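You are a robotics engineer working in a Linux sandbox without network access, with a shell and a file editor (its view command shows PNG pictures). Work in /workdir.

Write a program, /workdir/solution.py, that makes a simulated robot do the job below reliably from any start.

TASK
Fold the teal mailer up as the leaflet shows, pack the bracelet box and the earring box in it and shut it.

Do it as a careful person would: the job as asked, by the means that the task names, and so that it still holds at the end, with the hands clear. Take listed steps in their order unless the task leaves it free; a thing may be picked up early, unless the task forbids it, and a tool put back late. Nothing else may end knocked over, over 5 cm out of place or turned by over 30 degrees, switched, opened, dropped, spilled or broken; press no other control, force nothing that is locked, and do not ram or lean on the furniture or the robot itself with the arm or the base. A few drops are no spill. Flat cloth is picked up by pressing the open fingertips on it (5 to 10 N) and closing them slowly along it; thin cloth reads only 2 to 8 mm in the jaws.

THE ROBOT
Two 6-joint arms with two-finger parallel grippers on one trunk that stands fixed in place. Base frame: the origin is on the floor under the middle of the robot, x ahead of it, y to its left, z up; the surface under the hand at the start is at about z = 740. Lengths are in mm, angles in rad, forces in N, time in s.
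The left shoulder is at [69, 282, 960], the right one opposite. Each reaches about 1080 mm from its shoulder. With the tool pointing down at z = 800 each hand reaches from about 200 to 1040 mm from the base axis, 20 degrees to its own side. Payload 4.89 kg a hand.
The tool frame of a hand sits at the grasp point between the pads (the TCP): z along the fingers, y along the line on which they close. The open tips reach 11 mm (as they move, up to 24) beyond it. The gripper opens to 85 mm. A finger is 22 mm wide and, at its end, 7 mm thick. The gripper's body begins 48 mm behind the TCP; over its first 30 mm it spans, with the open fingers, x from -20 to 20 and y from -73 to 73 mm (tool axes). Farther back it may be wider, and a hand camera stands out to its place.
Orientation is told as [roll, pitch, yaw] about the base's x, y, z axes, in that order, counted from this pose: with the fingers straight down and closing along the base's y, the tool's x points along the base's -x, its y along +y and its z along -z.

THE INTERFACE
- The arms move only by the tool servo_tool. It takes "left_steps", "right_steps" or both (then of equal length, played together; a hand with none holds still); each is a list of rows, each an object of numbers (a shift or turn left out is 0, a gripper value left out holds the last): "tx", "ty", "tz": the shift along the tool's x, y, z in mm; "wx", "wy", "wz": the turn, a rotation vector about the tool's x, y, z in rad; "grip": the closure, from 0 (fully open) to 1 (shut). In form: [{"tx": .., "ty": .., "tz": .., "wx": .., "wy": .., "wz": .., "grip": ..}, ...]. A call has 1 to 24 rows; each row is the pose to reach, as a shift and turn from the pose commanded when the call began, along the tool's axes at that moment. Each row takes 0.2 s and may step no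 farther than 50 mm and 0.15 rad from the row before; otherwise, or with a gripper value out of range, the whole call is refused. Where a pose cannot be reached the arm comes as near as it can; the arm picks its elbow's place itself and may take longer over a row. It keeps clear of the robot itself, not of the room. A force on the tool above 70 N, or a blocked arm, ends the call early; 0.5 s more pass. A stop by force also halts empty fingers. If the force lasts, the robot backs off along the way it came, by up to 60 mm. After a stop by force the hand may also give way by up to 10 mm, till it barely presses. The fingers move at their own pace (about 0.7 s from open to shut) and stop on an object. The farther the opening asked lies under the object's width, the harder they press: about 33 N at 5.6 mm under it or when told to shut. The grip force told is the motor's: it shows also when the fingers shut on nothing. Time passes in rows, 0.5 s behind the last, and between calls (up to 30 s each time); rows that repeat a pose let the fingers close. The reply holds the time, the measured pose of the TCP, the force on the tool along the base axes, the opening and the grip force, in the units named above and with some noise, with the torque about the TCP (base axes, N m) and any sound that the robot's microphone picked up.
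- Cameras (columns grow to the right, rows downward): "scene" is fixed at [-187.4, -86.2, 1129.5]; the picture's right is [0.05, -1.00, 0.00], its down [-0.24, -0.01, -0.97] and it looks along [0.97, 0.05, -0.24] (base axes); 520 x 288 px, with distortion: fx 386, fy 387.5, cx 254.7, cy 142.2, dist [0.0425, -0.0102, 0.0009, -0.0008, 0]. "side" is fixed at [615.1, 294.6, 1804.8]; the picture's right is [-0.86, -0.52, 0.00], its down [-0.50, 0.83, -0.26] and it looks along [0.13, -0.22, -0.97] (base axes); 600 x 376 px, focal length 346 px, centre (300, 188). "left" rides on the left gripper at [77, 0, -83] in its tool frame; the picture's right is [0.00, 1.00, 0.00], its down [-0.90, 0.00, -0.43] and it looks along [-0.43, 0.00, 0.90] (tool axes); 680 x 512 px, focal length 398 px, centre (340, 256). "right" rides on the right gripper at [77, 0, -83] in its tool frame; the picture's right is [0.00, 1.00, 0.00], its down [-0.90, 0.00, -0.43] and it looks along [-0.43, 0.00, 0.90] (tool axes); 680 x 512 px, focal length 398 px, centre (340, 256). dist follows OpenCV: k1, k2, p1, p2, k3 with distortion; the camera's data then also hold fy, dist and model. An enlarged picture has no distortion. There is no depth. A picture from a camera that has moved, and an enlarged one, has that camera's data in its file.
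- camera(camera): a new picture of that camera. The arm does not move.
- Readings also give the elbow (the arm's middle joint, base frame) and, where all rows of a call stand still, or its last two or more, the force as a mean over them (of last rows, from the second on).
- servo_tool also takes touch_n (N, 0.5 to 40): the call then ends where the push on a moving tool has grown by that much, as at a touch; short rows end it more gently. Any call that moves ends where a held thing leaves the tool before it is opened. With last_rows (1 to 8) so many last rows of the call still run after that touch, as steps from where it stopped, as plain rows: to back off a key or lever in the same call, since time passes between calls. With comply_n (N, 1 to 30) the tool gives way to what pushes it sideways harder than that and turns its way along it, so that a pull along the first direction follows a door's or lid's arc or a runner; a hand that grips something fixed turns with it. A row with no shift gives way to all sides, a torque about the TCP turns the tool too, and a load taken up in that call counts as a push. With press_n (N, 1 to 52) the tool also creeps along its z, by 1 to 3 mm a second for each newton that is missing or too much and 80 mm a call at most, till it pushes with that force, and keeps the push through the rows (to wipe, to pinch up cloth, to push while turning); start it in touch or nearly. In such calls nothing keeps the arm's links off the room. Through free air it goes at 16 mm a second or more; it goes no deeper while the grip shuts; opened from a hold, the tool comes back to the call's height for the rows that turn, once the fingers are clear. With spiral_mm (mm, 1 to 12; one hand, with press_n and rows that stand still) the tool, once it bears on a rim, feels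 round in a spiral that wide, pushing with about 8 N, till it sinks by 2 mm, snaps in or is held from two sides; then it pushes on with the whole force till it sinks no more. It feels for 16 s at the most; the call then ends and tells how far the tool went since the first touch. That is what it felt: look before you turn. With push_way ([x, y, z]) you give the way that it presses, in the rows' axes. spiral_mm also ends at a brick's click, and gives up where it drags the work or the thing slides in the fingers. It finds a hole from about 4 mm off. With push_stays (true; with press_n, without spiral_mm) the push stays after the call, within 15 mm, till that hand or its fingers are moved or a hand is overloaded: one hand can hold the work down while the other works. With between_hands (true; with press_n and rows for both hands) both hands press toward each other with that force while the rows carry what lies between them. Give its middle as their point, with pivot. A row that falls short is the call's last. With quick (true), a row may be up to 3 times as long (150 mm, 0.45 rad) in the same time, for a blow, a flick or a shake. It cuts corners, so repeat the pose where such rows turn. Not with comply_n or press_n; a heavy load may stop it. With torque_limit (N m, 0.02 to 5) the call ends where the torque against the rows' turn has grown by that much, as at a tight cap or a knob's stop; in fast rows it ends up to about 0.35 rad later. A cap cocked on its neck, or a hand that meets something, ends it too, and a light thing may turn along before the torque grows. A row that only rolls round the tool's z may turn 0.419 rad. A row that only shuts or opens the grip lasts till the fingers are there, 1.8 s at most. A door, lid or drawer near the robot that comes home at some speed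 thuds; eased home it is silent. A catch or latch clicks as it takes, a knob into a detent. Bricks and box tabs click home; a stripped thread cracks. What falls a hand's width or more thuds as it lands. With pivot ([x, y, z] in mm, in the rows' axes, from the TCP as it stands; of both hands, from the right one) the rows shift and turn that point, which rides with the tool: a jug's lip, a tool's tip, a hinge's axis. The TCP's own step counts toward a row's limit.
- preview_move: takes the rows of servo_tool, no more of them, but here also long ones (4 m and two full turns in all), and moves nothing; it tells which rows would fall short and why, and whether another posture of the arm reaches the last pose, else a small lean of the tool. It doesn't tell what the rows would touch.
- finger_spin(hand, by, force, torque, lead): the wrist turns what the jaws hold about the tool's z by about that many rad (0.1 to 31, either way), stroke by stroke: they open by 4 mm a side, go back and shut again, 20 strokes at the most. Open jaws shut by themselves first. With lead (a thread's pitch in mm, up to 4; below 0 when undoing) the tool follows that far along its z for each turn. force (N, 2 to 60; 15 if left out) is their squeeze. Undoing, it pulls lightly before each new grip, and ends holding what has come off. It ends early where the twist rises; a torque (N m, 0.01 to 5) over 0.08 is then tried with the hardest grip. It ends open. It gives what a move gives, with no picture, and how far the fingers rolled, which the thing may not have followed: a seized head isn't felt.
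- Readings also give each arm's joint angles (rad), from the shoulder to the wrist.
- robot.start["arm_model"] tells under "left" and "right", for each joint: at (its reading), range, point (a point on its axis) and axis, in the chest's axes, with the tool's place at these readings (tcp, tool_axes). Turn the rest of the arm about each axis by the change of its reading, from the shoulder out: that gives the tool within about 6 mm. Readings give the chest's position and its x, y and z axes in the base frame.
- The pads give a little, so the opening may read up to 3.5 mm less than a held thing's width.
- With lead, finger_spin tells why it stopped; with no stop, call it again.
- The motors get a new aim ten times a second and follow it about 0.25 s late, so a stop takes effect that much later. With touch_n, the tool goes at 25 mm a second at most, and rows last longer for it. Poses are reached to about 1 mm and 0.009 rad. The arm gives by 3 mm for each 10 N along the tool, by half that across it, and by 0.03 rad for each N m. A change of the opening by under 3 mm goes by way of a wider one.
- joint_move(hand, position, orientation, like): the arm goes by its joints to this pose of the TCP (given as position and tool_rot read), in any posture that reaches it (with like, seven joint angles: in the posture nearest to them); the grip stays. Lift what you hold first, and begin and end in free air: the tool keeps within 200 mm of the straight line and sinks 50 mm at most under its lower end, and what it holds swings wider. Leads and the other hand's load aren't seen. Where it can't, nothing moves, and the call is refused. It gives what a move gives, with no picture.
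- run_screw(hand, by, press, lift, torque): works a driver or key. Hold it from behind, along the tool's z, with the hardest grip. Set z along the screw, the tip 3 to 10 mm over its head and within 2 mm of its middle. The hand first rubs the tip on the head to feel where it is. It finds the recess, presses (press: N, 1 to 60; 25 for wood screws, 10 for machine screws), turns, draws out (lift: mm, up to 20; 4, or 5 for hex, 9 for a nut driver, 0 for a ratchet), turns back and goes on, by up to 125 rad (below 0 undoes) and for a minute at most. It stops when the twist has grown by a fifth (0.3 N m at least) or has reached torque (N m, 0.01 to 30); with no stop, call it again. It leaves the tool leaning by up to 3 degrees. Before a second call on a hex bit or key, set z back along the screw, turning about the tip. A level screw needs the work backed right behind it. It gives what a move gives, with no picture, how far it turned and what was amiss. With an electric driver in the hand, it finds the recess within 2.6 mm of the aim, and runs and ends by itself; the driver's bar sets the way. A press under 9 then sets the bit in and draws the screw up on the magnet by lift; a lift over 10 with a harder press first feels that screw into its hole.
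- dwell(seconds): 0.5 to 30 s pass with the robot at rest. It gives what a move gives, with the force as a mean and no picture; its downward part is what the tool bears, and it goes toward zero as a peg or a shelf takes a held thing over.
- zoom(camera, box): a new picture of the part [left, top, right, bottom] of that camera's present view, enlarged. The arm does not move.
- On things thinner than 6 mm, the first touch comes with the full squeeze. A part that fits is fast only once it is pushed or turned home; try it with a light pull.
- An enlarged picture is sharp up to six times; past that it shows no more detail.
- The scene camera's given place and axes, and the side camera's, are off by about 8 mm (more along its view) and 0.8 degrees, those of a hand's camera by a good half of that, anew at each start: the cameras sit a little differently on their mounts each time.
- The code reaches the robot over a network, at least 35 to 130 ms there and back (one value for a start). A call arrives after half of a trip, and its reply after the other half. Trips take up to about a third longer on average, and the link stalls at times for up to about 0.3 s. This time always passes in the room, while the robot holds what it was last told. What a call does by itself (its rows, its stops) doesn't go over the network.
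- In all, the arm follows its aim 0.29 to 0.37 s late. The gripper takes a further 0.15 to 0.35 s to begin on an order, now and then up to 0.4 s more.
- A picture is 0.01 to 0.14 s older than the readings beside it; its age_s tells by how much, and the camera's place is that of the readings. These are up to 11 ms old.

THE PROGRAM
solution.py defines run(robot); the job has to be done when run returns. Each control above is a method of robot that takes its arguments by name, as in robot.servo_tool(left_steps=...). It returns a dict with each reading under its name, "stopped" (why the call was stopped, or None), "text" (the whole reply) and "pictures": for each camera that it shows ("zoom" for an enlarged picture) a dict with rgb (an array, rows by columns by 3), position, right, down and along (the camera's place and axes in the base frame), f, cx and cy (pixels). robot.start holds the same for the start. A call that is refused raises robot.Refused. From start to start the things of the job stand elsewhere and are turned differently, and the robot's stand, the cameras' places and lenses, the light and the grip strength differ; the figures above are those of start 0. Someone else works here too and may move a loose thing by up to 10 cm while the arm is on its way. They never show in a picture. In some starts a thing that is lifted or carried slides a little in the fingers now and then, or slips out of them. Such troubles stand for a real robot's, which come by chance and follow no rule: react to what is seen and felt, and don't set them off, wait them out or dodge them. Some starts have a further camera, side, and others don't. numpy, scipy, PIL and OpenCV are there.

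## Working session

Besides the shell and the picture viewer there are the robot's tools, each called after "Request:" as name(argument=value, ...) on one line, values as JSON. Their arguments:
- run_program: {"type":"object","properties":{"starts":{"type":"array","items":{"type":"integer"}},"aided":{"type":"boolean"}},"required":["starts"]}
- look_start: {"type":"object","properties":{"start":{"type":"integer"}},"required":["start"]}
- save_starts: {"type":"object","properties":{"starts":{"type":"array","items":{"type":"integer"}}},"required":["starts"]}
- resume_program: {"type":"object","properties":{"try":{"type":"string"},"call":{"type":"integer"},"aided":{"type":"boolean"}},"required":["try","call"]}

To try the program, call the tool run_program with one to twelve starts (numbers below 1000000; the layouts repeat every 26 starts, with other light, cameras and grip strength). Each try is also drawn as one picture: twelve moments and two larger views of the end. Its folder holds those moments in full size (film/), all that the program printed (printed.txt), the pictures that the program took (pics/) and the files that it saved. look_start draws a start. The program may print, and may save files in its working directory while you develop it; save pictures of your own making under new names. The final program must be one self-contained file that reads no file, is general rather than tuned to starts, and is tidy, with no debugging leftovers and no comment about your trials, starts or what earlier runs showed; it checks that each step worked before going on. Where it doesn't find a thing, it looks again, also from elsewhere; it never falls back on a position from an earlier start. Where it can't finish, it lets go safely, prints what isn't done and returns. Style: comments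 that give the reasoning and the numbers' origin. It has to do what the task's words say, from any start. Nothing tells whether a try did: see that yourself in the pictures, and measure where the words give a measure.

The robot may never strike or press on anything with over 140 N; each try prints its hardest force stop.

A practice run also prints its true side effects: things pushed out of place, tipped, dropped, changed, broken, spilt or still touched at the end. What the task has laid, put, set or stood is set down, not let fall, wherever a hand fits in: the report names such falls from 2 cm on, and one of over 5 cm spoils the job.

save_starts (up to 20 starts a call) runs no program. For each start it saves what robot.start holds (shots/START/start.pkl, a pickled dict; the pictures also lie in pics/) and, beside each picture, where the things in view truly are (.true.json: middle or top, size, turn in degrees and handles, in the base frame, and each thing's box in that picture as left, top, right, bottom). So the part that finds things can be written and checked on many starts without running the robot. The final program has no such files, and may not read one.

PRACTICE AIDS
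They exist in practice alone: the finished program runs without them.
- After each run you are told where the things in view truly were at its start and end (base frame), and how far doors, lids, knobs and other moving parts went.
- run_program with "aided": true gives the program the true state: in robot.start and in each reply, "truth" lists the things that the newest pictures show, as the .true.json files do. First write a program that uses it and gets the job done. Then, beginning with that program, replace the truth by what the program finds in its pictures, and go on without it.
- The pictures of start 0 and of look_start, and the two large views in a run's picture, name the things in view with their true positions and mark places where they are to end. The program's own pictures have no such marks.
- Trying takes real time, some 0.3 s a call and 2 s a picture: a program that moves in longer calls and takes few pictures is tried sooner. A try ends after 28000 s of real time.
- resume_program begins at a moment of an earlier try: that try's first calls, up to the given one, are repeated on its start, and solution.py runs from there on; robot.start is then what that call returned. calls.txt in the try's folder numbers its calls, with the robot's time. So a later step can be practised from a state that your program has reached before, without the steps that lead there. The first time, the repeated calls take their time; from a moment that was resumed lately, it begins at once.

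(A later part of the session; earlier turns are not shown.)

```bash
cd /workdir && cat src/b_motion.py src/e_fold.py
```

```text
# ----------------------------------------------------------------------------
# Moving the hands. A "spot" tells where a hand is in seven numbers: the point
# between its fingertips, how far its wrist leans toward +x and toward +y, the
# bearing of its camera, and its opening. Paths run straight in these numbers,
# so a wrist never rolls the wrong way round.
# ----------------------------------------------------------------------------
DESK = 740.0
PAD_WIDE, PAD_THICK, FULL_OPEN = 22.0, 7.5, 85.0
FAST, EASY, SLOW = 45, 20, 9                # mm a row, which lasts 0.2 s
ROW_TURN, CALL_ROWS = 0.14, 24              # just inside servo_tool's limits
GIVE = np.diag([0.33, 0.33, 0.55])          # mm that arm and pads yield per N, tool axes


def finger_length(opening):
    """The tips swing out from 11 to 24 mm past the TCP on links 57.5 mm long."""
    return np.sqrt(57.5 ** 2 - (opening / 2 - 5.6) ** 2) - 33.1


def spot(tip, lean=(0, 0), camera=-90, opening=0):
    return np.r_[tip, lean, camera, opening].astype(float)


def moved(s, by=(0, 0, 0), opening=None):
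    return np.r_[s[:3] + by, s[3:6], s[6] if opening is None else opening]


def at_height(s, z):
    return moved(s, (0, 0, z - s[2]))


def tool_axes(lean, camera):
    leaning = Rotation.from_rotvec(np.radians([-lean[1], lean[0], 0])).as_matrix()
    return leaning @ turn(Z, camera) @ np.diag([1.0, -1.0, -1.0])


def tool_pose(s):
    R = tool_axes(s[3:5], s[5])
    return pose(R, s[:3] - R[:, 2] * finger_length(s[6]))


def carried(frame, s):
    """A spot given in a level frame, told in that frame's parent."""
    return np.r_[apply(frame, s[:3]), frame[:2, :2] @ s[3:5], s[5] + yaw_of(frame), s[6]]


def touching(point, normal, lean=(0, 0), camera=-90):
    """The spot where the shut fingertips rest on a surface with this normal."""
    R = tool_axes(lean, camera)
    gap = PAD_WIDE / 2 * abs(R[:, 0] @ normal) + PAD_THICK * abs(R[:, 1] @ normal)
    return spot(point + gap * np.asarray(normal), lean, camera)


class Hands:
    """Plays paths of spots, and keeps track of the pose that the robot was last told."""

    def __init__(self, robot):
        self.robot, self.reading = robot, robot.start
        chest = np.array(robot.start['chest position'])
        self.arms = {h: Arm(robot.start['arm_model'][h], chest) for h in HANDS}
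        self.told = {h: self.measured(h) for h in HANDS}
        self.opening = {h: min(FULL_OPEN, self.width(h)) for h in HANDS}
        self.guessed = set()
        self.heard = ''

    def measured(self, hand):
        R = Rotation.from_euler('xyz', self.reading[hand + '_tool_rot']).as_matrix()
        return pose(R @ np.diag([-1.0, 1.0, -1.0]), self.reading[hand + '_position'])

    def force(self, hand):
        return np.array(self.reading.get(hand + '_mean force', self.reading[hand + '_ft_force']))

    def width(self, hand):
        return self.reading[hand + '_grip_width']

    def tip(self, hand, frame):
        """Where the fingertips really are."""
        return apply(inverse(frame) @ self.measured(hand), Z * finger_length(self.width(hand)))

    def spot(self, hand, frame=np.eye(4)):
        """The spot that the hand was last sent to."""
        T, opening = self.told[hand], self.opening[hand]
        up = -T[:3, 2]
        lean = np.degrees(up[:2] / np.sinc(np.arccos(min(1.0, up[2])) / np.pi))
        side = tool_axes(lean, 0).T @ T[:3, 0]
        # The wrist's end stop lies where the camera points away from the arm's base.
        across = self.arms[hand].solve(T)['across']
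        middle = np.degrees(np.arctan2(-across[0], across[1])) - 180
        camera = middle + wrap(np.degrees(np.arctan2(-side[1], side[0])) - middle)
        s = carried(inverse(frame), spot(apply(T, Z * finger_length(opening)), lean, 0, opening))
        s[5] = camera - yaw_of(frame)
        return s

    def rows(self, hand, spots, pace):
        rows, last = [], self.spot(hand)
        for s in spots:
            count = 0
            while True:
                count += 1
                part = [last + (s - last) * k / count for k in range(count + 1)]
                poses = np.array([tool_pose(p) for p in part])
                turns = rotvec(poses[:-1, :3, :3].transpose(0, 2, 1) @ poses[1:, :3, :3])
                over = max(np.linalg.norm(np.diff(poses[:, :3, 3], axis=0), axis=1).max() / pace,
                           np.linalg.norm(turns, axis=1).max() / ROW_TURN,
                           np.radians(abs(s[5] - last[5])) / count / ROW_TURN)
                if over <= 1:
                    break
                count = max(count, int(count * over))
            rows += [(T, p[6]) for T, p in zip(poses[1:], part[1:])]
            last = s
        return rows

    def go(self, frame, paths, pace=FAST, rest=0, **options):
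        """Plays a list of spots for one hand or both; True if a touch ended it early.

        A spot may come as (spot, pace). rest adds rows that stand still at the end.
        """
        rows = {}
        for hand, path in paths.items():
            told, opening, rows[hand] = self.told[hand], self.opening[hand], []
            for item in path:
                s, own_pace = item if isinstance(item, tuple) else (item, pace)
                rows[hand] += self.rows(hand, [carried(frame, s)], own_pace)
                self.told[hand], self.opening[hand] = rows[hand][-1]
            self.told[hand], self.opening[hand] = told, opening
        count = max(map(len, rows.values())) + rest
        for first in range(0, count, CALL_ROWS):
            part = range(first, min(count, first + CALL_ROWS))
            if self.call({h: [r[min(k, len(r) - 1)] for k in part] for h, r in rows.items()},
                         options):
                return True
        return False

    def call(self, rows, options):
        arguments = {}
        for hand, part in rows.items():
            arguments[hand + '_steps'] = []
            for k, (T, opening) in enumerate(part):
                D = inverse(self.told[hand]) @ T
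                row = dict(zip(('tx', 'ty', 'tz', 'wx', 'wy', 'wz'),
                               map(float, np.r_[D[:3, 3], rotvec(D[:3, :3])])))
                # A change under 3 mm would go by way of a wider opening, so they are saved up.
                change = abs(opening - self.opening[hand])
                ahead = max([abs(o - opening) for _, o in part[k:k + 4]])
                if change > 0.1 and ahead < 0.1 or min(change, ahead) > 3.2:
                    row['grip'] = float(np.clip(1 - opening / FULL_OPEN, 0, 1))
                    self.opening[hand] = opening
                arguments[hand + '_steps'].append(row)
        self.reading = self.robot.servo_tool(**arguments, **options)
        text, stopped = self.reading['text'], self.reading['stopped']
        self.heard += text
        short = 'short by' in text or 'out of reach' in text
        for hand, part in rows.items():
            self.told[hand] = part[-1][0]
            if short or stopped or 'press_n' in options:
                self.guessed.add(hand)
        for hand in list(self.guessed):
            # The robot has changed its aim by itself: it lies where the hand would be unloaded.
            T, F = self.measured(hand), self.force(hand)
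            if np.linalg.norm(F) < 2:
                self.guessed.remove(hand)
                F = 0 * F
            self.told[hand] = shifted(T, -T[:3, :3] @ GIVE @ T[:3, :3].T @ F)
        if short:
            raise Failed('a hand could not get to where it was needed')
        if stopped and 'touch_n' not in options:
            raise Failed(f'a move was stopped ({stopped})')
        return bool(stopped)

    def press(self, frame, hand, way, force, path=None, rest=0, pace=EASY, stay=False):
        """Pushes along a direction of the frame with a steady force, while on a path."""
        way = self.told[hand][:3, :3].T @ frame[:3, :3] @ unit(way)
        self.go(frame, {hand: path or [self.spot(hand, frame)]}, pace, rest, press_n=force,
                push_way=[float(v) for v in way], push_stays=stay)


# ----------------------------------------------------------------------------
# Folding. A crease keeps only about 0.58 of its bend beyond the first 12
# degrees, and some 8 degrees more when it is held for a few seconds. So a flap
# that has to stand at a right angle by itself is first bent nearly double.
# The blank weighs 0.5 N and a crease takes up to 4 N, so one hand always holds
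# the card down while the other bends it.
# ----------------------------------------------------------------------------
HOLD_N, EDGE_N = 45, 14     # card slides on the desk at a third of the hold
OUTWARD = {'left': -180, 'right': 0}        # camera bearings that face away from the box
CLEAR = 95                  # fingertips at this height pass over the walls


def on_back(panel, point, angles, lean=(0, 0), camera=-90):
    """The spot that touches the outside of a panel at a point of the flat blank."""
    T = fold(angles)[panel]
    return touching(apply(T, (*point, 0)), -T[:3, 2], lean, camera)


class Folder:
    def __init__(self, hands, eyes):
        self.hands, self.eyes = hands, eyes

    def go(self, hand, *path, **options):
        return self.hands.go(self.eyes.mailer, {hand: path}, **options)

    def both(self, paths, **options):
        return self.hands.go(self.eyes.mailer, paths, **options)

    def press(self, hand, way, force, **options):
        self.hands.press(self.eyes.mailer, hand, way, force, **options)

    def here(self, hand):
        return self.hands.spot(hand, self.eyes.mailer)

    def felt(self, hand):
        return self.eyes.mailer[:3, :3].T @ self.hands.force(hand)

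    def over(self, hand, goal, height=CLEAR):
        """A path up to a height, across, and down to the goal."""
        here = self.here(hand)
        return [at_height(here, max(height, here[2])), at_height(goal, max(height, goal[2])), goal]

    def hold(self, hand, point, lean=None, camera=None, height=CLEAR, meanwhile=None):
        """Pins the card to the desk; the other hand may go its way meanwhile."""
        lean = (22 * SIDE[hand], 0) if lean is None else lean
        camera = OUTWARD[hand] if camera is None else camera
        down = touching(np.r_[point, CARD], Z, lean, camera)
        R = tool_axes(lean, camera)
        sink = -R @ GIVE @ R.T @ Z
        paths = {hand: self.over(hand, moved(down, 6 * Z), height) + [(moved(down, 22 * sink), 6)]}
        if meanwhile:
            paths[OTHER[hand]] = meanwhile
        self.both(paths)
        for _ in range(3):
            missing = HOLD_N - self.felt(hand)[2]
            if missing < 7:
                return
            self.go(hand, moved(self.here(hand), 0.75 * missing * sink))

    def lift_edge(self, hand, crease, outward, length, camera, angle):
        """Lifts a flap that lies flat: the side of the fingertips is pushed against its
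        cut edge, toward the crease, and takes it up by friction."""
        def edge(a, gap=0.0):
            p = crease + (length * cos(a) + MID * sin(a) + PAD_WIDE / 2 + gap) * outward
            return spot(p + length * sin(a) * Z, camera=camera)

        self.go(hand, (edge(0, 4), SLOW))
        self.press(hand, -outward, EDGE_N, rest=2)
        last = 0
        for a in steps(0, angle, 20):
            mean, start = (a + last) / 2, self.here(hand)
            arc = [moved(start, (edge(b) - edge(last))[:3]) for b in steps(last, a, 5)]
            self.press(hand, -outward * cos(mean) - Z * sin(mean), EDGE_N, path=arc)
            last = a
        return edge(angle)

    def front_wall(self):
        x = 35
        ready = spot((x, FRONT_Y - 17, 10))
        self.hold('left', (-40, 32), meanwhile=self.over('right', ready))
        self.lift_edge('right', np.array([x, -HALF_Y, 0]), -Y, 62.5, -90, 60)

        def push(a):
            lean = np.interp(a, (80, 135), (0, 12))
            return on_back('front wall', (x, -HALF_Y - 48), {'front wall': a}, (lean, -lean))

        self.go('right', *[push(a) for a in steps(75, 138, 13)], pace=EASY)
        self.press('right', (0, 0.35, -1), 30, rest=15)
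        self.go('right', *[push(a) for a in steps(140, 70, 15)], pace=EASY)

    def back_wall(self):
        x = 25
        ready = spot((x, END_Y + 17, 10))
        self.hold('left', (-35, 200), lean=(-22, -25), camera=-150,
                  meanwhile=[at_height(self.here('right'), CLEAR), spot((110, -60, CLEAR)),
                             spot((90, 300, 60)), ready])
        self.lift_edge('right', np.array([x, TUCK_Y, 0]), Y, END_Y - TUCK_Y, -90, 60)
        self.go('right', spot((x, TUCK_Y + 12, 42)), spot((x, TUCK_Y + 55, 30)), pace=EASY)
        around = spot((x, TUCK_Y + 22, 28), camera=0, opening=70)
        self.go('right', *self.over('right', around, 60))
        self.go('right', (spot((x, TUCK_Y, 28), camera=0), 6), rest=2)
        self.hold('left', (-150, 0))

        def carry(a):
            r = TUCK_Y - HALF_Y
            return spot((x, HALF_Y + r * cos(a), 28 + r * sin(a)), camera=0)

        self.go('right', *[carry(a) for a in steps(0, 138, 7)])
        push = on_back('back wall', (-30, HALF_Y + 48), {'back wall': 136}, (-25, 10), -180)
        self.go('left', *self.over('left', moved(push, 10 * Z), 125), (push, SLOW))
        self.press('left', -Z, 32, rest=15)
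        self.hold('left', (-150, 0), height=125)
        self.go('right', *[carry(a) for a in steps(138, 86, 9)])
        self.go('right', moved(carry(86), opening=40), moved(carry(86), 50 * Z, opening=40))

    def ears(self, hand):
        s, wall = SIDE[hand], 86
        for end, e in (('back', 1), ('front', -1)):
            def push(a):
                angles = {f'{end} wall': wall, f'{hand} {end} ear': a}
                lean = (s * 45, e * np.interp(a, (-30, 60, 170), (22, 5, -14)))
                return on_back(f'{hand} {end} ear', (s * (EAR_X + 42), e * (HALF_Y + 15)),
                               angles, lean)

            start = push(-32)
            self.go(hand, *self.over(hand, moved(start, (s * 35, 0, 0)), 30), start)
            self.go(hand, *[push(a) for a in steps(-32, 160, 14)], pace=EASY, rest=6)
            self.go(hand, *[push(a) for a in steps(160, 70, 23)], moved(push(70), (s * 50, 0, 0)))

    def side_up(self, hand):
        s = SIDE[hand]
        ready = spot((s * (EDGE_X + 17), 0, 10), camera=OUTWARD[hand])
        self.go(hand, *self.over(hand, ready, 30))
        self.lift_edge(hand, s * (INNER_X - 2) * X, s * X, EDGE_X - INNER_X + 2, OUTWARD[hand], 60)

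        def push(a):
            angles = {f'{hand} outer wall': a, f'{hand} wall top': 5, f'{hand} inner wall': 45}
            lean = np.interp(a, (0, 60), (40, 20))
            return on_back(f'{hand} inner wall', (s * (INNER_X + 32), 0), angles, (s * lean, 0))

        self.go(hand, (spot((s * 200, 0, 38), camera=OUTWARD[hand]), EASY),
                (spot((s * 240, 0, 22), camera=OUTWARD[hand]), EASY),
                moved(push(-4), s * 30 * X), (push(-4), EASY))
        self.go(hand, *[push(a) for a in steps(-4, 70, 12)])

    def roll_over(self, hand):
        s = SIDE[hand]

        def astride(x, z, lean, opening):
            """(x, z) is the inner corner of the outer fingertip."""
            middle = np.array([s * (x - opening / 2 * cos(lean)), 0, z + opening / 2 * sin(lean)])
            return spot(middle, (s * lean, 0), -90, opening)

        wall = HALF_X + MID + 0.5
        self.go(hand, astride(150, 76, 20, 38), astride(120, 76, 20, 38), astride(104, 66, 20, 38),
                pace=EASY)
        self.go(hand, (astride(wall + 2, 54, 20, 38), SLOW))
        self.go(hand, (astride(wall, 42, 13, 38), 6))
        self.go(hand, (astride(wall, 28, 0, 38), 6))
        self.go(hand, *[astride(wall, 28, 0, w) for w in steps(38, 10, 4)],
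                moved(astride(wall, 28, 0, 10), opening=4), rest=3)
        self.go(hand, moved(self.here(hand), opening=30), rest=1)
        self.go(hand, at_height(self.here(hand), CLEAR))
```

```bash
cd /workdir && cat dev/mock.py
```

```text
"""Local stand-in for the robot + mailer (development only)."""
import sys,pickle,json,glob,time,copy
sys.path.insert(0,'/workdir/src')
import mujoco
from a_geometry import *
from scipy.spatial import ConvexHull
R0=np.diag([-1.,1.,-1.])
def quat(R): x,y,z,w=Rotation.from_matrix(R).as_quat(); return np.array([w,x,y,z])
def fm(v,s=1e-3): return ' '.join(f'{x*s:.6f}' for x in np.ravel(v))
SH={'front wall':'F','back wall':'B','lid':'lid','tuck flap':'tuck','left front ear':'LFe','right front ear':'RFe','left back ear':'LBe','right back ear':'RBe','left outer wall':'Lo','left wall top':'Lt','left inner wall':'Li','right outer wall':'Ro','right wall top':'Rt','right inner wall':'Ri','left lid wing':'Lw','right lid wing':'Rw'}
LEN={'front wall':190,'back wall':190,'lid':174,'tuck flap':164,'ear':57,'outer wall':123,'wall top':117,'inner wall':117,'lid wing':110}
def clen(n): return [v for k,v in LEN.items() if n.endswith(k)][0]
def ext(w): return 11+np.sqrt(57.5**2-(w/2-5.6)**2)-44.1
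K=2500.;C=90.
def layout(s):
    T={}
    for f in glob.glob(f'/workdir/shots/{s%26}/pics/*.true.json'):
        for t in json.load(open(f))['things']: T[t['name']]=t
    d=pickle.load(open(f'/workdir/shots/{s%26}/start.pkl','rb'))
    L=dict(start=d)
    for k,n in(('mailer','teal mailer'),('bracelet','bracelet box'),('earring','earring box')): L[k]=(*T[n]['centre'][:2],T[n]['yaw'])
    b,e=np.array(L['bracelet'][:2]),np.array(L['earring'][:2])
    L['tray']=(*(b+(e-b)*.364),L['earring'][2])
    try: L.update(json.load(open('/workdir/dev/layouts.json'))[str(s%26)])
    except Exception: L.update(edge=(0,0,0),leaflet=(3000,0,0),cloth=(3000,0,0))
    return L
def build(L,mu):
    A=[];rgb='0.2 0.6 0.55 1'
    def body(n):
        par,pt,ax,o=PANELS[n];i=n.replace(' ','_')
        V=np.r_[o-[0,0,1.45],o+[0,0,1.45]]
        A.append(f'<mesh name="{i}" vertex="{fm(V)}"/>')
        s=f'<body name="{i}"'+(f' pos="{fm([*L["mailer"][:2],740])}" euler="0 0 {L["mailer"][2]}"><freejoint/>' if par is None else f'><joint name="{i}" pos="{fm(pt)}" axis="{fm(ax,1)}" range="-178 178" stiffness="1" damping="{clen(n)*2e-5}" armature="{clen(n)*2e-7}"/>')
        sh=f'type="mesh" mesh="{i}"' if n.endswith(('ear','wing','inner wall','flap')) else f'type="box" pos="{fm((V.max(0)+V.min(0))/2)}" size="{fm((V.max(0)-V.min(0))/2)}"'
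        for k,p,z in(('inner wall',(np.sign(pt[0])*215,0,1.5),(13.1,50,1.4)),('flap',(0,285,1.5),(55,15.1,1.4))):
            if n.endswith(k): s+=f'<geom name="{i}+" type="box" pos="{fm(p)}" size="{fm(z)}" density="1" rgba="{rgb}" friction="{mu}" contype="0" conaffinity="6"/>'
        s+=f'<geom name="{i}" {sh} density="170" rgba="{rgb}" friction="{mu}" contype="1" conaffinity="7"/>'
        return s+''.join(body(k) for k,v in PANELS.items() if v[0]==n)+'</body>'
    B=body('floor')
    for h,ct in(('left',2),('right',4)):
        g=f'contype="{ct}" conaffinity="0" rgba=".12 .12 .12 1" friction=".6" mass="0.01"'
        B+=f'<body name="{h}" gravcomp="1"><inertial pos="0 0 0" mass="1" diaginertia=".01 .01 .01"/>'
        for a in 'xyz': B+=f'<joint name="{h}{a}" type="slide" axis="{fm(np.eye(3)["xyz".index(a)],1)}" stiffness="{K}" damping="{C}"/>'
        B+=f'<joint name="{h}r" type="ball" stiffness="30" damping="1.1"/>'
        B+=f'<geom name="{h}_palm" type="box" size=".02 .0375 .015" pos="0 0 -.077" {g}/><geom name="{h}_body" type="cylinder" size=".0385 .1" pos="0 0 -.186" {g}/>'
        B+=f'<geom name="{h}_cam" type="box" size=".021 .021 .012" pos=".082 0 -.0955" euler="0 -25.5 0" {g}/><geom name="{h}_mount" type="box" size=".025 .015 .004" pos=".06 0 -.115" {g}/>'
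        for s in(1,-1):
            V=[(x,s*y,z) for x in(-13,13) for y,z in((3,-37.5),(10,-37.5),(30.5,-49),(28,-56),(3,-50))]
            A.append(f'<mesh name="{h}f{s}" vertex="{fm(V)}"/>')
            B+=f'<geom name="{h}_link{s}" type="box" size=".0195 .005 .031" pos="0 .01 0" euler="5 0 0" {g}/><geom name="{h}_coup{s}" type="box" size=".011 .006 .029" pos="0 .01 0" euler="5 0 0" {g}/>'
            B+=f'<body name="{h}p{s}" gravcomp="1"><joint name="{h}y{s}" type="slide" axis="0 {s} 0" stiffness="12000" damping="100" armature=".3"/><joint name="{h}z{s}" type="slide" axis="0 0 1" stiffness="20000" damping="150" armature=".3"/><geom name="{h}_pad{s}" type="box" size=".011 .00375 .01875" pos="0 {s*.00375} -.01875" {g}/><geom name="{h}_fol{s}" type="mesh" mesh="{h}f{s}" {g}/></body>'
        B+='</body>'
    for n,sz,m,c in(('bracelet',(55,21,9.5),.06,'.9 .87 .75 1'),('earring',(25,25,9.5),.03,'.5 .08 .15 1')):
        B+=f'<body name="{n}" pos="{fm([*L[n][:2],753.6])}" euler="0 0 {L[n][2]}"><freejoint/><geom name="{n}" type="box" size="{fm(sz)}" mass="{m}" rgba="{c}" friction=".4" contype="1" conaffinity="7"/></body>'
    g='rgba=".35 .2 .13 1" friction=".4" contype="1" conaffinity="7"'
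    B+=f'<body pos="{fm([*L["tray"][:2],740])}" euler="0 0 {L["tray"][2]}"><geom name="tray" type="box" size=".0625 .1075 .002" pos="0 0 .002" {g}/>'+''.join(f'<geom name="tray{k}{s}" type="box" size="{sz}" pos="{fm(np.array(p)*[s,s,1])}" {g}/>' for s in(1,-1) for k,(sz,p) in enumerate(((".003 .1075 .004",(59.5,0,4)),(".0625 .003 .004",(0,104.5,4)))))+'</body>'
    B+=f'<body pos="{fm([*L["leaflet"][:2],740])}" euler="0 0 {L["leaflet"][2]}"><geom name="leaflet" type="box" size=".21 .002 .15" pos="0 -.022 .131" euler="-30 0 0" rgba=".95 .93 .88 1" contype="1" conaffinity="7"/></body>'
    B+=f'<geom name="cloth" type="box" size=".125 .125 .001" pos="{fm([*L["cloth"][:2],741])}" euler="0 0 {L["cloth"][2]}" rgba=".5 .35 .6 1" contype="1" conaffinity="7"/>'
    B+=f'<body pos="{fm([*L["edge"][:2],740])}" euler="0 0 {L["edge"][2]}"><geom name="desk" type="box" size=".8 1.3 .02" pos=".8 0 -.02" rgba=".85 .68 .45 1" friction=".33" priority="1" contype="1" conaffinity="7"/></body>'
    return f'<mujoco><option timestep="0.00166667" integrator="implicitfast" cone="elliptic" impratio="50"><flag midphase="disable" multiccd="enable"/></option><default><geom solref="0.005 1" solimp=".99 .9995 .0005"/></default><asset>{"".join(A)}</asset><worldbody>{B}</worldbody><tendon>'+''.join(f'<fixed range="0 1" solreflimit=".005 1" solimplimit=".99 .999 .001"><joint joint="{h}y1" coef="1"/><joint joint="{h}y-1" coef="1"/></fixed>' for h in HANDS)+'</tendon></mujoco>'
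def capsules(arm,T):
    s=arm.solve(T);n=s['across']*np.sign(arm.aside);W=s['wrist'];P=W-100*s['link'];z=T[:3,2]
    return [('upper',arm.base+138*n,s['elbow']+138*n,58),('fore',s['elbow']+7*n,P-127*n,45),('w1',P-160*n,P,42),('w2',P-25*s['link'],W,42),('w3',W-25*z,W+110*z,41),
            ('cam',apply(T,(82,0,-96)),apply(T,(50,0,-115)),27),('grip',apply(T,(0,38,-66)),apply(T,(0,-38,-66)),24),('fing',apply(T,(0,0,-60)),apply(T,(0,0,12)),13)]
def segdist(a,b,c,d):
    t=np.linspace(0,1,14)[:,None];p=a+(b-a)*t;u=d-c
    k=np.clip((p-c)@u/(u@u),0,1)[:,None];return np.linalg.norm(p-c-k*u,axis=1).min()
def raster(tris,cols,cam,W,H):
    Rm=np.array([cam['right'],cam['down'],cam['along']]);P=(tris-cam['position'])@Rm.T
    N=np.cross(P[:,1]-P[:,0],P[:,2]-P[:,0]);N/=np.linalg.norm(N,axis=1,keepdims=True)+1e-12;D=(N*P[:,0]).sum(1)
    img=np.zeros((H,W,3),'f4');img[:]=(.45,.33,.22);zb=np.zeros((H,W),'f4')
    light=Rm@unit((-.3,.4,1));xs=((np.arange(W)+.5-cam['cx'])/cam['f']).astype('f4');ys=((np.arange(H)+.5-cam['cy'])/cam['f']).astype('f4')
    for p,n,d,c in zip(P,N,D,cols):
        if d>=-1e-6 or p[:,2].max()<20: continue
        if p[:,2].min()<20:
            q=[]
            for i in range(3):
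                a,b=p[i],p[(i+1)%3]
                if a[2]>=20:q.append(a)
                if (a[2]<20)!=(b[2]<20): q.append(a+(b-a)*(20-a[2])/(b[2]-a[2]))
            p=np.array(q)
        uv=p[:,:2]/p[:,2:];px=uv*cam['f']+(cam['cx'],cam['cy'])
        x0,y0=np.maximum(np.floor(px.min(0)),0).astype(int);x1,y1=np.minimum(np.ceil(px.max(0)),(W,H)).astype(int)
        if x1<=x0 or y1<=y0: continue
        x=xs[None,x0:x1];y=ys[y0:y1,None];iz=(n[0]*x+n[1]*y+n[2])/d;m=iz>zb[y0:y1,x0:x1]
        for i in range(len(uv)):
            a,b=uv[i],uv[(i+1)%len(uv)];m&=(b[0]-a[0])*(y-a[1])-(b[1]-a[1])*(x-a[0])<=1e-9
        zb[y0:y1,x0:x1][m]=iz[m];img[y0:y1,x0:x1][m]=c*(.65+.35*(n@light))
    return (img*255).clip(0,255).astype('u1'),zb
def hull_tris(V):
    h=ConvexHull(V);t=V[h.simplices];f=(np.cross(t[:,1]-t[:,0],t[:,2]-t[:,0])*h.equations[:,:3]).sum(1)<0;t[f]=t[f][:,::-1];return t
CYL=hull_tris(np.array([(cos(a),sin(a),z) for a in range(0,360,36) for z in(-1,1)],float))
BOX=hull_tris(np.array([(x,y,z) for x in(-1,1) for y in(-1,1) for z in(-1,1)],float))
class Refused(Exception): pass
class Robot:
    Refused=Refused
    def __init__(s,start=11,seed=0,mu=.35,noise=1.,camerr=1.,**over):
        s.L=layout(start);s.L.update(over);s.rng=np.random.default_rng(seed);s.noise=noise
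        s.m=m=mujoco.MjModel.from_xml_string(build(s.L,mu));s.d=d=mujoco.MjData(m)
        st=s.L['start'];s.arms={h:Arm(st['arm_model'][h],np.array(st['chest position'])) for h in HANDS}
        s.cmd={h:pose(R0,st[h+'_position']) for h in HANDS};s.aim=copy.deepcopy(s.cmd);s.fil=copy.deepcopy(s.cmd)
        s.bias={h:s.rng.normal(0,1,(3,4)) for h in HANDS}
        s.w={h:85. for h in HANDS};s.wcmd=dict(s.w);s.stay={};s._n=0
        s.names=[n for n in PANELS if n!='floor'];J=[m.joint(n.replace(' ','_')) for n in s.names]
        s.ji=np.array([j.id for j in J]);s.qi=np.array([j.qposadr[0] for j in J]);s.My=np.array([.24*clen(n)/190 for n in s.names])
        s.p=np.zeros(len(J));s.pf=np.zeros(len(J));s.pm=np.zeros(len(J));s.latched={};s.film=[];s.hits={};s.sounds=[];s.near=(1e9,);s.slack=1e9;s.peak=0
        s.adr={h:m.joint(h+'x').qposadr[0] for h in HANDS};s.vadr={h:m.joint(h+'x').dofadr[0] for h in HANDS}
        s.camerr={h:pose(Rotation.from_rotvec(s.rng.normal(0,.005*camerr,3)).as_matrix(),s.rng.normal(0,1,3)*[2.5,2.5,6]*camerr) for h in HANDS}
        s.lastw={h:None for h in HANDS}
        for h in HANDS: s.drive(h);a=s.adr[h];d.qpos[a:a+11]=m.qpos_spring[a:a+11]
        for i in range(10): s.tick()
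        s.start=s.reply();s.start.update({k:st[k] for k in('arm_model','chest position','chest axes')})
        s.start['pictures']={c:s.picture(c) for c in('left','right','scene')}
    def drive(s,h):
        m=s.m;a=s.adr[h];T=s.fil[h];b=s.bias[h]
        m.qpos_spring[a:a+3]=(T[:3,3]+s.noise*.7*np.sin(b[:,:3]@T[:3,3]/40+b[:,3]*3))/1e3;q=np.zeros(4);mujoco.mju_mat2Quat(q,T[:3,:3].ravel());m.qpos_spring[a+3:a+7]=q
        w=max(0,s.width(h)) if s.lastw[h] is not None else s.w[h];e=ext(w)
        m.qpos_spring[a+7:a+11]=np.array([s.w[h]/2,e,s.w[h]/2,e])/1e3
        if s.lastw[h] is None or abs(w-s.lastw[h])>.2:
            s.lastw[h]=w;th=np.arcsin((w/2-5.6)/57.5);da=.699-th
            for k in(1,-1):
                for n,p,q in(('link',(13.2,-77.5),(w/2+7.6,e-44.5)),('coup',(30.6+31.5*np.cos(da)+4.1*np.sin(da),-83.5+31.5*np.sin(da)-4.1*np.cos(da)),(w/2+25.5,e-51))):
                    g=m.geom(f'{h}_{n}{k}');p=np.array(p);q=np.array(q);c=(p+q)/2;an=-np.arctan2(k*(q-p)[0],(q-p)[1])
                    g.pos[:]=(0,k*c[0]/1e3,c[1]/1e3);g.quat[:]=(np.cos(an/2),np.sin(an/2),0,0)
    def width(s,h): a=s.adr[h];return (s.d.qpos[a+7]+s.d.qpos[a+9])*1e3
    def force(s,h): a=s.adr[h];v=s.vadr[h];return K*(s.d.qpos[a:a+3]-s.m.qpos_spring[a:a+3])+C*s.d.qvel[v:v+3]
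    def cforce(s,h): i=s.m.body(h).id;return s.d.cfrc_ext[i:i+3,3:].sum(0)
    def body(s,n): b=s.d.body(n);return pose(b.xmat.reshape(3,3),b.xpos*1e3)
    def tick(s):
        m,d=s.m,s.d;dt=.02
        old={h:s.fil[h] for h in HANDS}
        for h in HANDS:
            if np.abs(s.fil[h]-s.aim[h]).max()>1e-5: s.fil[h]=blend(s.fil[h],s.aim[h],.2)
            w=s.w[h]+np.clip(s.wcmd[h]-s.w[h],-120*dt,120*dt);s.w[h]=np.clip(w,s.width(h)-5.6,s.width(h)+5.6)
        q0=m.qpos_spring.copy()
        for h in HANDS:
            s.drive(h);a=s.adr[h]
            if q0[a+3:a+7]@m.qpos_spring[a+3:a+7]<0: q0[a+3:a+7]*=-1
        q1=m.qpos_spring.copy()
        for k in range(1,5):
            m.qpos_spring[:]=q0+(q1-q0)*k/4
            q=np.degrees(d.qpos[s.qi]);e=q-s.p;th=14+.92*s.pm;ov=np.abs(e)-th
            grow=(np.abs(s.p)>=s.pm-1e-6)&(e*s.p>=0)
            s.p+=np.sign(e)*(np.maximum(ov,0)/np.where(grow,1.92,1)+np.maximum(np.abs(e)-.78*th,0)*.005/2.5/1.72)
            s.pm=np.maximum(s.pm,np.abs(s.p))
            s.pf=np.clip(s.pf,q-1,q+1);k1=s.My/np.radians(14+.92*s.pm);k2=s.My*.115/np.radians(1)*np.minimum(1,.1+s.pm/20)
            m.jnt_stiffness[s.ji]=k1+k2;m.qpos_spring[s.qi]=np.radians((k1*s.p+k2*s.pf)/(k1+k2))
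            for i,v in s.latched.items(): m.jnt_stiffness[s.ji[i]]=5;m.qpos_spring[s.qi[i]]=v
            mujoco.mj_step(m,d,3)
        mujoco.mj_rnePostConstraint(m,d)
        for h,k in SIDE.items():
            i=s.names.index(h+' outer wall')
            if i not in s.latched and q[i:i+3].sum()>250:
                e=apply(inverse(s.body('floor'))@s.body(h+'_inner_wall'),(k*231,0,1.5))
                if k*e[0]>90.3 and e[2]<2.7:
                    s.latched.update({j:d.qpos[s.qi[j]] for j in range(i,i+3)});s.sounds.append('a click')
        for g in d.contact.geom[:d.ncon].tolist(): s.hits[tuple(g)]=1
        if int(d.time*50+.5)%25==0:
            s.film.append((d.time,s._n,d.geom_xpos.copy(),d.geom_xmat.copy(),{h:s.body(h) for h in HANDS},s.body('floor')))
            cs=[capsules(s.arms[h],s.body(h)) for h in HANDS]
            s.near=min(s.near,min((segdist(a[1],a[2],b[1],b[2])-a[3]-b[3],a[0],b[0]) for a in cs[0][1:] for b in cs[1][1:]))
    def angles(s): return dict(zip(s.names,np.degrees(s.d.qpos[s.qi])))
    def truth(s):
        o=[]
        for n,b,c in(('teal mailer','floor',1.5),('bracelet box','bracelet',0),('earring box','earring',0)):
            T=s.body(b);o.append(dict(name=n,centre=np.round(apply(T,(0,0,c)),1).tolist(),yaw=round(yaw_of(T),1),tilt=round(np.degrees(np.arccos(min(1,T[2,2]))))))
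        return o+[dict(name='teal mailer '+n,now=v) for n,v in s.angles().items()]
    def reply(s,stopped=None,text=''):
        r=dict(time=s.d.time,stopped=stopped,text=text+''.join('\nheard: '+x for x in s.sounds),truth=s.truth());s.sounds=[]
        for h in HANDS:
            T=s.body(h);F=s.cforce(h)
            r.update({h+'_position':T[:3,3].round(1).tolist(),h+'_tool_rot':Rotation.from_matrix(T[:3,:3]@R0).as_euler('xyz').round(3).tolist(),h+'_ft_force':(F+s.rng.normal(0,.4,3)).round(1).tolist(),h+'_mean force':(F+s.rng.normal(0,.1,3)).round(1).tolist(),h+'_grip_width':round(max(0.3,s.width(h)),1),h+'_gripper_force':(s.width(h)-s.w[h])*6})
        nm=lambda i:s.m.geom(i).name
        hits=set()
        for a,b in s.hits:
            a,b=sorted((nm(a),nm(b)),key=lambda n:not any(k in n for k in('_pad','_fol','_link','_coup','_cam','_mount','_body','_palm')))
            if any(k in a for k in('_fol','_link','_coup','_cam','_mount','_body','_palm')): hits.add(a.rstrip('-1')+'>'+SH.get(b.replace('_',' '),b))
            elif any(k in a+b for k in('leaflet','cloth','tray')) and not any(k in a+b for k in('bracelet','earring')): hits.add(a+'>'+b)
        r['mock']=' '.join(sorted(hits))+(f' NEAR {s.near[0]:.0f} {s.near[1]}/{s.near[2]}' if s.near[0]<25 else '')+(f' SLACK {s.slack:.0f}' if s.slack<15 else '')
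        s.hits={};s.near=(1e9,);s.slack=1e9
        return r
    def creep(s,h,way,n):
        return way*np.clip((n+s.cforce(h)@way)*1.6,-40,40)*.02
    def idle(s,t):
        for i in range(int(t*50)):
            s.stays();s.tick()
    def stays(s):
        for h,(way,n,p0) in s.stay.items():
            T=shifted(s.cmd[h],s.creep(h,way,n))
            if np.linalg.norm(T[:3,3]-p0)<15: s.cmd[h]=s.aim[h]=T
    def dwell(s,seconds): s._n+=1;s.idle(seconds);return s.reply()
    def servo_tool(s,left_steps=None,right_steps=None,touch_n=None,press_n=None,push_way=(0,0,1),push_stays=False,quick=False):
        rows={h:r for h,r in(('left',left_steps),('right',right_steps)) if r};n=len(next(iter(rows.values())))
        P={};text='';stopped=None
        for h,rs in rows.items():
            if len(rs)!=n or n>24: raise Refused('rows')
            P[h]=[s.cmd[h]]+[s.cmd[h]@pose(Rotation.from_rotvec([r.get(k,0) for k in('wx','wy','wz')]).as_matrix(),[r.get(k,0) for k in('tx','ty','tz')]) for r in rs]
            for A,B in zip(P[h],P[h][1:]):
                D=inverse(A)@B;w=rotvec(D[:3,:3]);k=3 if quick else 1
                if np.linalg.norm(D[:3,3])>50*k or np.linalg.norm(w)>max(.15*k,.419 if np.abs(w[:2]).max()+np.abs(D[:3,3]).max()<1e-6 else 0): raise Refused('row too long')
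            q=s.arms[h].solve(np.array(P[h]));roll=np.degrees(np.unwrap(np.radians(q['roll'])));s.slack=min(s.slack,q['slack'].min())
            bad=(q['slack']<.5)|(np.abs(roll)>175)|(q['span']<130)|(q['upright']<.12)
            if bad.any():
                i=max(1,np.argmax(bad));text+=f'row {i} ({h} hand) is out of reach, short by 9 mm: slack {q["slack"][i]:.0f} roll {roll[i]:.0f} up {q["upright"][i]:.2f}\n';P[h][i:]=[P[h][i-1]]*(n+1-i)
            s.stay.pop(h,None)
        s._n+=1;s.idle(.1)
        off={h:np.zeros(3) for h in rows};F0={h:s.cforce(h).copy() for h in HANDS};way={h:s.cmd[h][:3,:3]@unit(push_way) for h in rows}
        for i in range(n+1):
            dur=.5 if i==n else .2;j=min(i+1,n)
            for h in rows:
                if touch_n and i<n: dur=max(dur,np.linalg.norm(P[h][j][:3,3]-P[h][i][:3,3])/25)
                if i<n and 'grip' in rows[h][i]:
                    g=rows[h][i]['grip'];w=85*(1-g) if g<1 else -5.6
                    if not 0<=g<=1: raise Refused('grip')
                    if w!=s.wcmd[h] and np.allclose(P[h][i],P[h][j]): dur=max(dur,abs(w-s.w[h])/120+.2)
                    s.wcmd[h]=w
            N=int(round(dur*50))
            for k in range(1,N+1):
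                for h in rows:
                    if press_n: off[h]+=s.creep(h,way[h],press_n)
                    s.aim[h]=shifted(blend(P[h][i],P[h][j],k/N),off[h])
                s.stays();s.tick()
                for h in HANDS:
                    F=s.cforce(h);s.peak=max(s.peak,np.linalg.norm(F))
                    if np.linalg.norm(F)>70: stopped=f'row {i} ({h} hand): the force on the tool passed its limit'
                    if touch_n and h in rows:
                        v=P[h][j][:3,3]-P[h][j-1][:3,3]
                        if v@v>1e-6 and -(F-F0[h])@unit(v)>touch_n: stopped=f'row {i} ({h} hand): touch'
                if stopped: break
            if stopped: break
        for h in rows: s.cmd[h]=s.aim[h]=s.fil[h] if stopped else s.aim[h]
        if stopped: s.idle(.5)
        elif push_stays:
            for h in rows: s.stay[h]=(way[h],press_n,s.cmd[h][:3,3].copy())
        return s.reply(stopped,text)
    def scene(s,frame=None,arms=True):
        m=s.m;xp,xm,hs=frame[2:5] if frame else(s.d.geom_xpos,s.d.geom_xmat,{h:s.body(h) for h in HANDS})
        T=[];Cc=[]
        for i in range(m.ngeom):
            g=m.geom(i);t=g.type[0]
            if t==6: V=BOX*g.size
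            elif t==5: V=CYL*g.size[[0,0,1]]
            else: k=g.dataid[0];V=m.mesh_vert[m.mesh_vertadr[k]:][m.mesh_face[m.mesh_faceadr[k]:m.mesh_faceadr[k]+m.mesh_facenum[k]]]
            T.append((V@xm[i].reshape(3,3).T+xp[i])*1e3);c=g.rgba[:3].copy()
            if frame and c[0]<.13: c=np.array((.55,.3,.3) if 'left' in g.name else (.3,.3,.6))
            if frame and ('ear' in g.name[5:] or 'wing' in g.name or 'inner' in g.name or 'tuck' in g.name): c=np.array((.4,.8,.6))
            Cc+=[c]*len(V)
        for h in HANDS if arms else ():
            for n,a,b,r in capsules(s.arms[h],hs[h])[:5]:
                z=unit(b-a);x=unit(np.cross(z,(.3,.5,.1)));r-=3;T.append((CYL*(r,r,np.linalg.norm(b-a)/2+r*.6))@np.array([x,np.cross(z,x),z])+(a+b)/2);Cc+=[np.array((.6,.6,.62))]*len(CYL)
        return np.concatenate(T),Cc
    def picture(s,c,box=None):
        if c in HANDS:
            N=s.body(c)@pose(np.array([[0,1,0],[-.9035,0,-.4286],[-.4286,0,.9035]]).T,(77,0,-83));Tt=N@s.camerr[c];k=dict(f=398.,cx=340.,cy=256.);W,H=680,512
        else:
            p=s.L['start']['pictures'][c];N=Tt=pose(np.c_[p['right'],p['down'],p['along']],p['position']);k={q:p[q] for q in('f','cx','cy')};H,W=p['rgb'].shape[:2]
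        if box: z=W/(box[2]-box[0]);k=dict(f=k['f']*z,cx=(k['cx']-box[0])*z,cy=(k['cy']-box[1])*z)
        mk=lambda T:dict(position=T[:3,3],right=T[:3,0],down=T[:3,1],along=T[:3,2],**k)
        img=raster(*s.scene(),mk(Tt),W,H)[0]
        return dict(mk(N),rgb=(cv2.GaussianBlur(img.astype('f4'),(0,0),.7)+s.rng.normal(0,1.5,img.shape)).clip(0,255).astype('u1'),age_s=.05)
    def camera(s,camera): s._n+=1;s.idle(.1);return dict(pictures={camera:s.picture(camera)},text='',stopped=None,truth=s.truth())
    def zoom(s,camera,box): s._n+=1;s.idle(.1);return dict(pictures={'zoom':s.picture(camera,box)},text='',stopped=None,truth=s.truth())
    def strip(s,times,out='/workdir/dev/a.png',views=((250,-520,380),),at=(0,10,60),f=560,cols=4,W=400,H=300,arms=False):
        ims=[]
        for t in times:
            fr=min(s.film,key=lambda x:abs(x[0]-t));M=flat_pose(*fr[5][:2,3],yaw_of(fr[5]),740)
            for v in views:
                p=apply(M,v);z=unit(apply(M,at)-p);x=unit(np.cross(z,Z))
                im,zb=raster(*s.scene(fr,arms),dict(position=p,right=x,down=np.cross(z,x),along=z,f=f,cx=W/2,cy=H/2),W,H)
                im[np.abs(cv2.Laplacian(zb,-1))>zb*.006]//=2
                im=np.ascontiguousarray(im[...,::-1]);cv2.putText(im,f'{fr[0]:.1f}s #{fr[1]}',(3,14),0,.5,(0,0,255),1);ims.append(im)
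        while len(ims)%cols: ims.append(ims[0]*0)
        cv2.imwrite(out,np.vstack([np.hstack(ims[i:i+cols]) for i in range(0,len(ims),cols)]))
if __name__=='__main__':
    t=time.time();r=Robot(11);print(time.time()-t)
    for h in HANDS: print({k:np.round(v,1) for k,v in r.arms[h].solve(r.cmd[h]).items()},r.L['start'][h+'_elbow'],vars(r.arms[h]))
    t=time.time();r.servo_tool(right_steps=[dict(tz=20*k,ty=10*k,grip=k/10) for k in range(1,11)]);r.dwell(3);print(time.time()-t,r.d.time,r.width('right'))
    r.strip([0,1,2,5])
```

```bash
cd /workdir && cat dev/devkit.py dev/t1.py dev/t2.py dev/run.py dev/mk.py dev/see.py dev/fitc.py; nproc; free -g
```

```text
# ---- development only ----
import pickle, os, builtins, time, traceback
_T0=time.time()
np.set_printoptions(precision=1,suppress=True,linewidth=220)
_LOG=open('log.txt','w')
def log(*a): _LOG.write(' '.join(map(str,a))+'\n');_LOG.flush()
SH={'front wall':'F','back wall':'B','lid':'lid','tuck flap':'tuck','left front ear':'LFe','right front ear':'RFe','left back ear':'LBe','right back ear':'RBe','left outer wall':'Lo','left wall top':'Lt','left inner wall':'Li','right outer wall':'Ro','right wall top':'Rt','right inner wall':'Ri','left lid wing':'Lw','right lid wing':'Rw'}
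def iv(v,n=0): return '('+','.join(f'{x:.{n}f}' for x in v)+')'
class Spy:
    """Wraps the robot: logs each call with what changed in the true state."""
    def __init__(s,robot):
        s.r=robot;s.start=robot.start;s.Refused=robot.Refused;s.true={};s.shown={};s.note(robot.start);s.M=np.eye(4)
    def note(s,r):
        o=''
        for t in r.get('truth',[]):
            n=t['name'];s.true[n]=t
            if n[12:] in SH:
                if abs(t['now']-s.shown.get(n,0))>1.5: s.shown[n]=t['now'];o+=f" {SH[n[12:]]}={t['now']:.0f}"
            elif n in('teal mailer','bracelet box','earring box'):
                v=np.r_[t['centre'],t['yaw'],t['tilt']]
                if np.abs(v-s.shown.get(n,0)).max()>1.2: s.shown[n]=v;o+=f" {n[:4]}{iv(v)}"
        return o
    def trueM(s):
        t=s.true['teal mailer'];return flat_pose(*t['centre'][:2],t['yaw'],DESK)
    def angle(s,n): return s.true['teal mailer '+n]['now']
    def __getattr__(s,name):
        def f(**k):
            import inspect
            r=getattr(s.r,name)(**k)
            st=[x for x in inspect.stack(0)[1:] if x.function not in('call','go','both','press','f')]
            o=f"[{s.r._n-(not hasattr(s.r,'film'))}] {st[0].function}"+(f" {r['time']:.1f}s"+('' if hasattr(s.r,'film') else f"/{time.time()-_T0:.0f}") if 'time' in r else ' '+name+' '+k.get('camera',''))
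            ch=s.note(r);M=s.trueM() if 'teal mailer' in s.true else s.eyes.mailer if hasattr(s.__dict__.get('eyes'),'mailer') and s.eyes.mailer is not None else np.eye(4)
            for h in HANDS:
                if h+'_steps' in k:
                    R=Rotation.from_euler('xyz',r[h+'_tool_rot']).as_matrix()@np.diag([-1.,1,-1]);w=r[h+'_grip_width']
                    o+=f" {h[0].upper()}{iv(apply(inverse(M)@pose(R,r[h+'_position']),Z*finger_length(w)),1)}"+(f"w{w:.1f}" if w>.6 else '')
                    F=M[:3,:3].T@r.get(h+'_mean force',r[h+'_ft_force'])
                    if np.abs(F).max()>1.3: o+='F'+iv(F)
                elif h+'_ft_force' in r and np.linalg.norm(r[h+'_ft_force'])>3 and not hasattr(s.r,'film'): o+=f" {h[0]}{np.linalg.norm(r[h+'_ft_force']):.0f}N"
            extra=[l[:150] for l in r['text'].split('\n') if l and not l.startswith(('time','left','right','chest','stops so')) and name not in('camera','zoom')]
            log(o+' |'+ch,r.get('mock',''),*extra)
            return r
        return f
class TrueEyes:
    def __init__(s,spy): s.spy=spy;s.look()
    def look(s,*a,**k): s.mailer=s.spy.trueM()
def stages(L,k0,k1,mark,before=lambda:0):
    try:
        for k,s in enumerate(L):
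            if k0<=k<=k1: log('--- stage',k);before();s();mark(k+1)
    except Exception as e: log('EXC',repr(e),[f'{x.name}:{x.lineno}' for x in traceback.extract_tb(e.__traceback__)][1:])
_REC=[]
_call=Hands.call
def call(self,rows,options):
    known={h:h not in self.guessed for h in HANDS}
    try: return _call(self,rows,options)
    finally:
        if not hasattr(self.robot.r,'film'):
            _REC.extend((self.robot.r._n-1,h,self.told[h],self.measured(h),self.force(h),self.width(h)) for h in rows if known[h] and h not in self.guessed and not options)
            pickle.dump(_REC,open('rec.pkl','wb'))
Hands.call=call
MOCK=dict(start=11);K0=0;K1=99
def run(robot,k0=K0,k1=K1,mark=lambda k:0):
    spy=Spy(robot);H=Hands(spy);E=TrueEyes(spy);f=Folder(H,E)
    def s0():
        P={h:touching(np.array([SIDE[h]*130,0,3.]),Z,(SIDE[h]*10,0),OUTWARD[h]*.5-45) for h in HANDS}
        f.both({h:[moved(p,40*Z),(moved(p,-5*Z),EASY)] for h,p in P.items()})
        d=apply(inverse(E.mailer),(582,-200,740))
        f.both({h:[moved(p,d-5*Z)] for h,p in P.items()},pace=12)
        f.both({h:[moved(f.here(h),30*Z)] for h in HANDS});E.look();f.front_wall()
    def s2():
        f.hold('left',(-30,-15),meanwhile=[spot((200,40,260),(20,0),-45),spot((200,80,120),(45,20))]);f.ears('right')
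    def s3():
        f.go('left',*f.over('left',spot((-200,0,120),(-45,0))));f.hold('right',(30,-15));f.ears('left')
    def s4(): f.side_up('left')
    def s5(): f.roll_over('left')
    def s6():
        f.go('right',*f.over('right',spot((230,0,60),camera=0)));f.hold('left',(-30,-15));f.side_up('right')
    def s7(): f.roll_over('right')
    stages([s0,f.back_wall,s2,s3,s4,s5,s6,s7],k0,k1,mark,E.look)
MOCK=dict(start=11);K0=0;K1=99
def run(robot,k0=K0,k1=K1,mark=lambda k:0):
    spy=Spy(robot);H=Hands(spy);E=TrueEyes(spy);f=Folder(H,E)
    def mv(d,pace,**k): f.both({h:[moved(f.here(h),d)] for h in HANDS},pace=pace,**k)
    def s0():
        P={h:touching(np.array([SIDE[h]*130,0,3.]),Z,(SIDE[h]*10,0),OUTWARD[h]*.5-45) for h in HANDS}
        f.both({h:[moved(p,40*Z),(moved(p,-6*Z),EASY)] for h,p in P.items()})
        mv((0,-6,0),3);mv((0,-6,0),3);mv((0,-24,0),3);mv((0,-24,0),12)
        mv((0,0,-6),3);mv((0,12,0),3);mv((0,24,0),3);mv((0,24,0),12);mv((0,-60,0),12);mv((-20,0,0),6)
        mv((0,0,30),20);E.look()
        f.both({h:[spot((SIDE[h]*130,0,10)),(spot((SIDE[h]*130,0,-3)),6)] for h in HANDS})
        mv((0,40,0),12);mv((0,-40,0),4);mv((20,0,0),6)
        f.go('left',moved(f.here('left'),-16*Z))
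        for d in((8,0,0),(8,0,0),(-16,0,0),(-8,0,0),(0,0,-5),(24,0,0)): f.go('right',moved(f.here('right'),d),pace=4)
    stages([s0],k0,k1,mark,E.look)
"""run.py script.py [start] [from_stage] : runs src + script in the mock, with checkpoints per stage."""
import sys,os,glob,time,pickle
sys.path.insert(0,'/workdir/dev')
import mock
def source(script):
    return ''.join(open(f).read() for f in sorted(glob.glob('/workdir/src/[a-z]_*.py')))+open('/workdir/dev/devkit.py').read()+open(script).read()
def load(script,folder='/tmp/m'):
    src=source(os.path.abspath(script));os.makedirs(folder,exist_ok=True);os.chdir(folder);open('prog.py','w').write(src)
    sys.path.insert(0,folder);sys.dont_write_bytecode=True
    import prog;return prog
if __name__=='__main__':
    P=load(sys.argv[1]);k0=int(sys.argv[2]) if len(sys.argv)>2 else 0;k1=int(sys.argv[3]) if len(sys.argv)>3 else 99
    r=pickle.load(open(f'ck{k0}.pkl','rb')) if k0 else mock.Robot(**P.MOCK)
    if k0: r.start.update(r.reply())
    t=time.time();t0=r.d.time
    def mark(k): r._f=r.film;pickle.dump(r,open(f'ck{k}.pkl','wb'))
    try: P.run(r,k0,k1,mark)
    except Exception as e:
        import traceback;traceback.print_exc(limit=-3)
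    pickle.dump(r,open('last.pkl','wb'))
    print(open('log.txt').read());print(f'{time.time()-t:.0f}s real, sim {t0:.0f}..{r.d.time:.0f}s, peak {r.peak:.0f}N')
"""mk.py script k0 k1 : writes solution.py for a practice run"""
import sys,glob
s=''.join(open(f).read() for f in sorted(glob.glob('/workdir/src/[a-z]_*.py')))
if len(sys.argv)>1:
    s+=open('/workdir/dev/devkit.py').read()+open(sys.argv[1]).read()
    if len(sys.argv)>2: s=s.replace('K0=0;K1=99',f'K0={sys.argv[2]};K1={sys.argv[3]}')
    if len(sys.argv)>4: s=s.replace('STATE=None','STATE='+repr(open(sys.argv[4],'rb').read()))
open('/workdir/solution.py','w').write(s)
import sys,pickle,numpy as np
sys.path.insert(0,'/workdir/dev');import mock
r=pickle.load(open('/tmp/m/last.pkl','rb'));t0,t1,n=map(float,sys.argv[1:4])
r.strip(np.linspace(t0,t1,int(n)),**eval('dict('+' '.join(sys.argv[4:])+')'))
import sys,glob,pickle;sys.path.insert(0,'src')
from a_geometry import *
from scipy.optimize import nnls
np.set_printoptions(precision=2,suppress=True,linewidth=200)
st=pickle.load(open('shots/11/start.pkl','rb'));A={h:Arm(st['arm_model'][h],np.array(st['chest position'])) for h in HANDS}
R=[r for f in glob.glob('runs/*/rec.pkl') for r in pickle.load(open(f,'rb'))]
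M=[];b=[];free=[]
for n,h,T,Tm,F,w in R:
    d=apply(Tm,Z*24)-apply(T,Z*24)
    if np.linalg.norm(F)<1.5: free.append(d);continue
    s=A[h].solve(T);p=apply(T,Z*24);z=T[:3,2];P4=s['wrist']-100*s['link']
    J=[np.cross(a,p-o)/1000 for a,o in((Z,A[h].base),(s['across'],A[h].base),(s['across'],s['elbow']),(s['across'],P4),(s['link'],s['wrist']))]
    M.append(np.array([F,z*(z@F)]+[j*(j@F) for j in J]).T);b.append(d)
x,r=nnls(np.vstack(M),np.hstack(b));print(x,r/np.sqrt(3*len(b)),len(b))
if len(sys.argv)>1:
  for m,d in zip(M,b): print(m[:,0],d,m@x-d)
print('free',np.mean(free,0),np.std(free,0),len(free))
2
               total        used        free      shared  buff/cache   available
Mem:               3           0           3           0           0           3
Swap:              0           0           0
```

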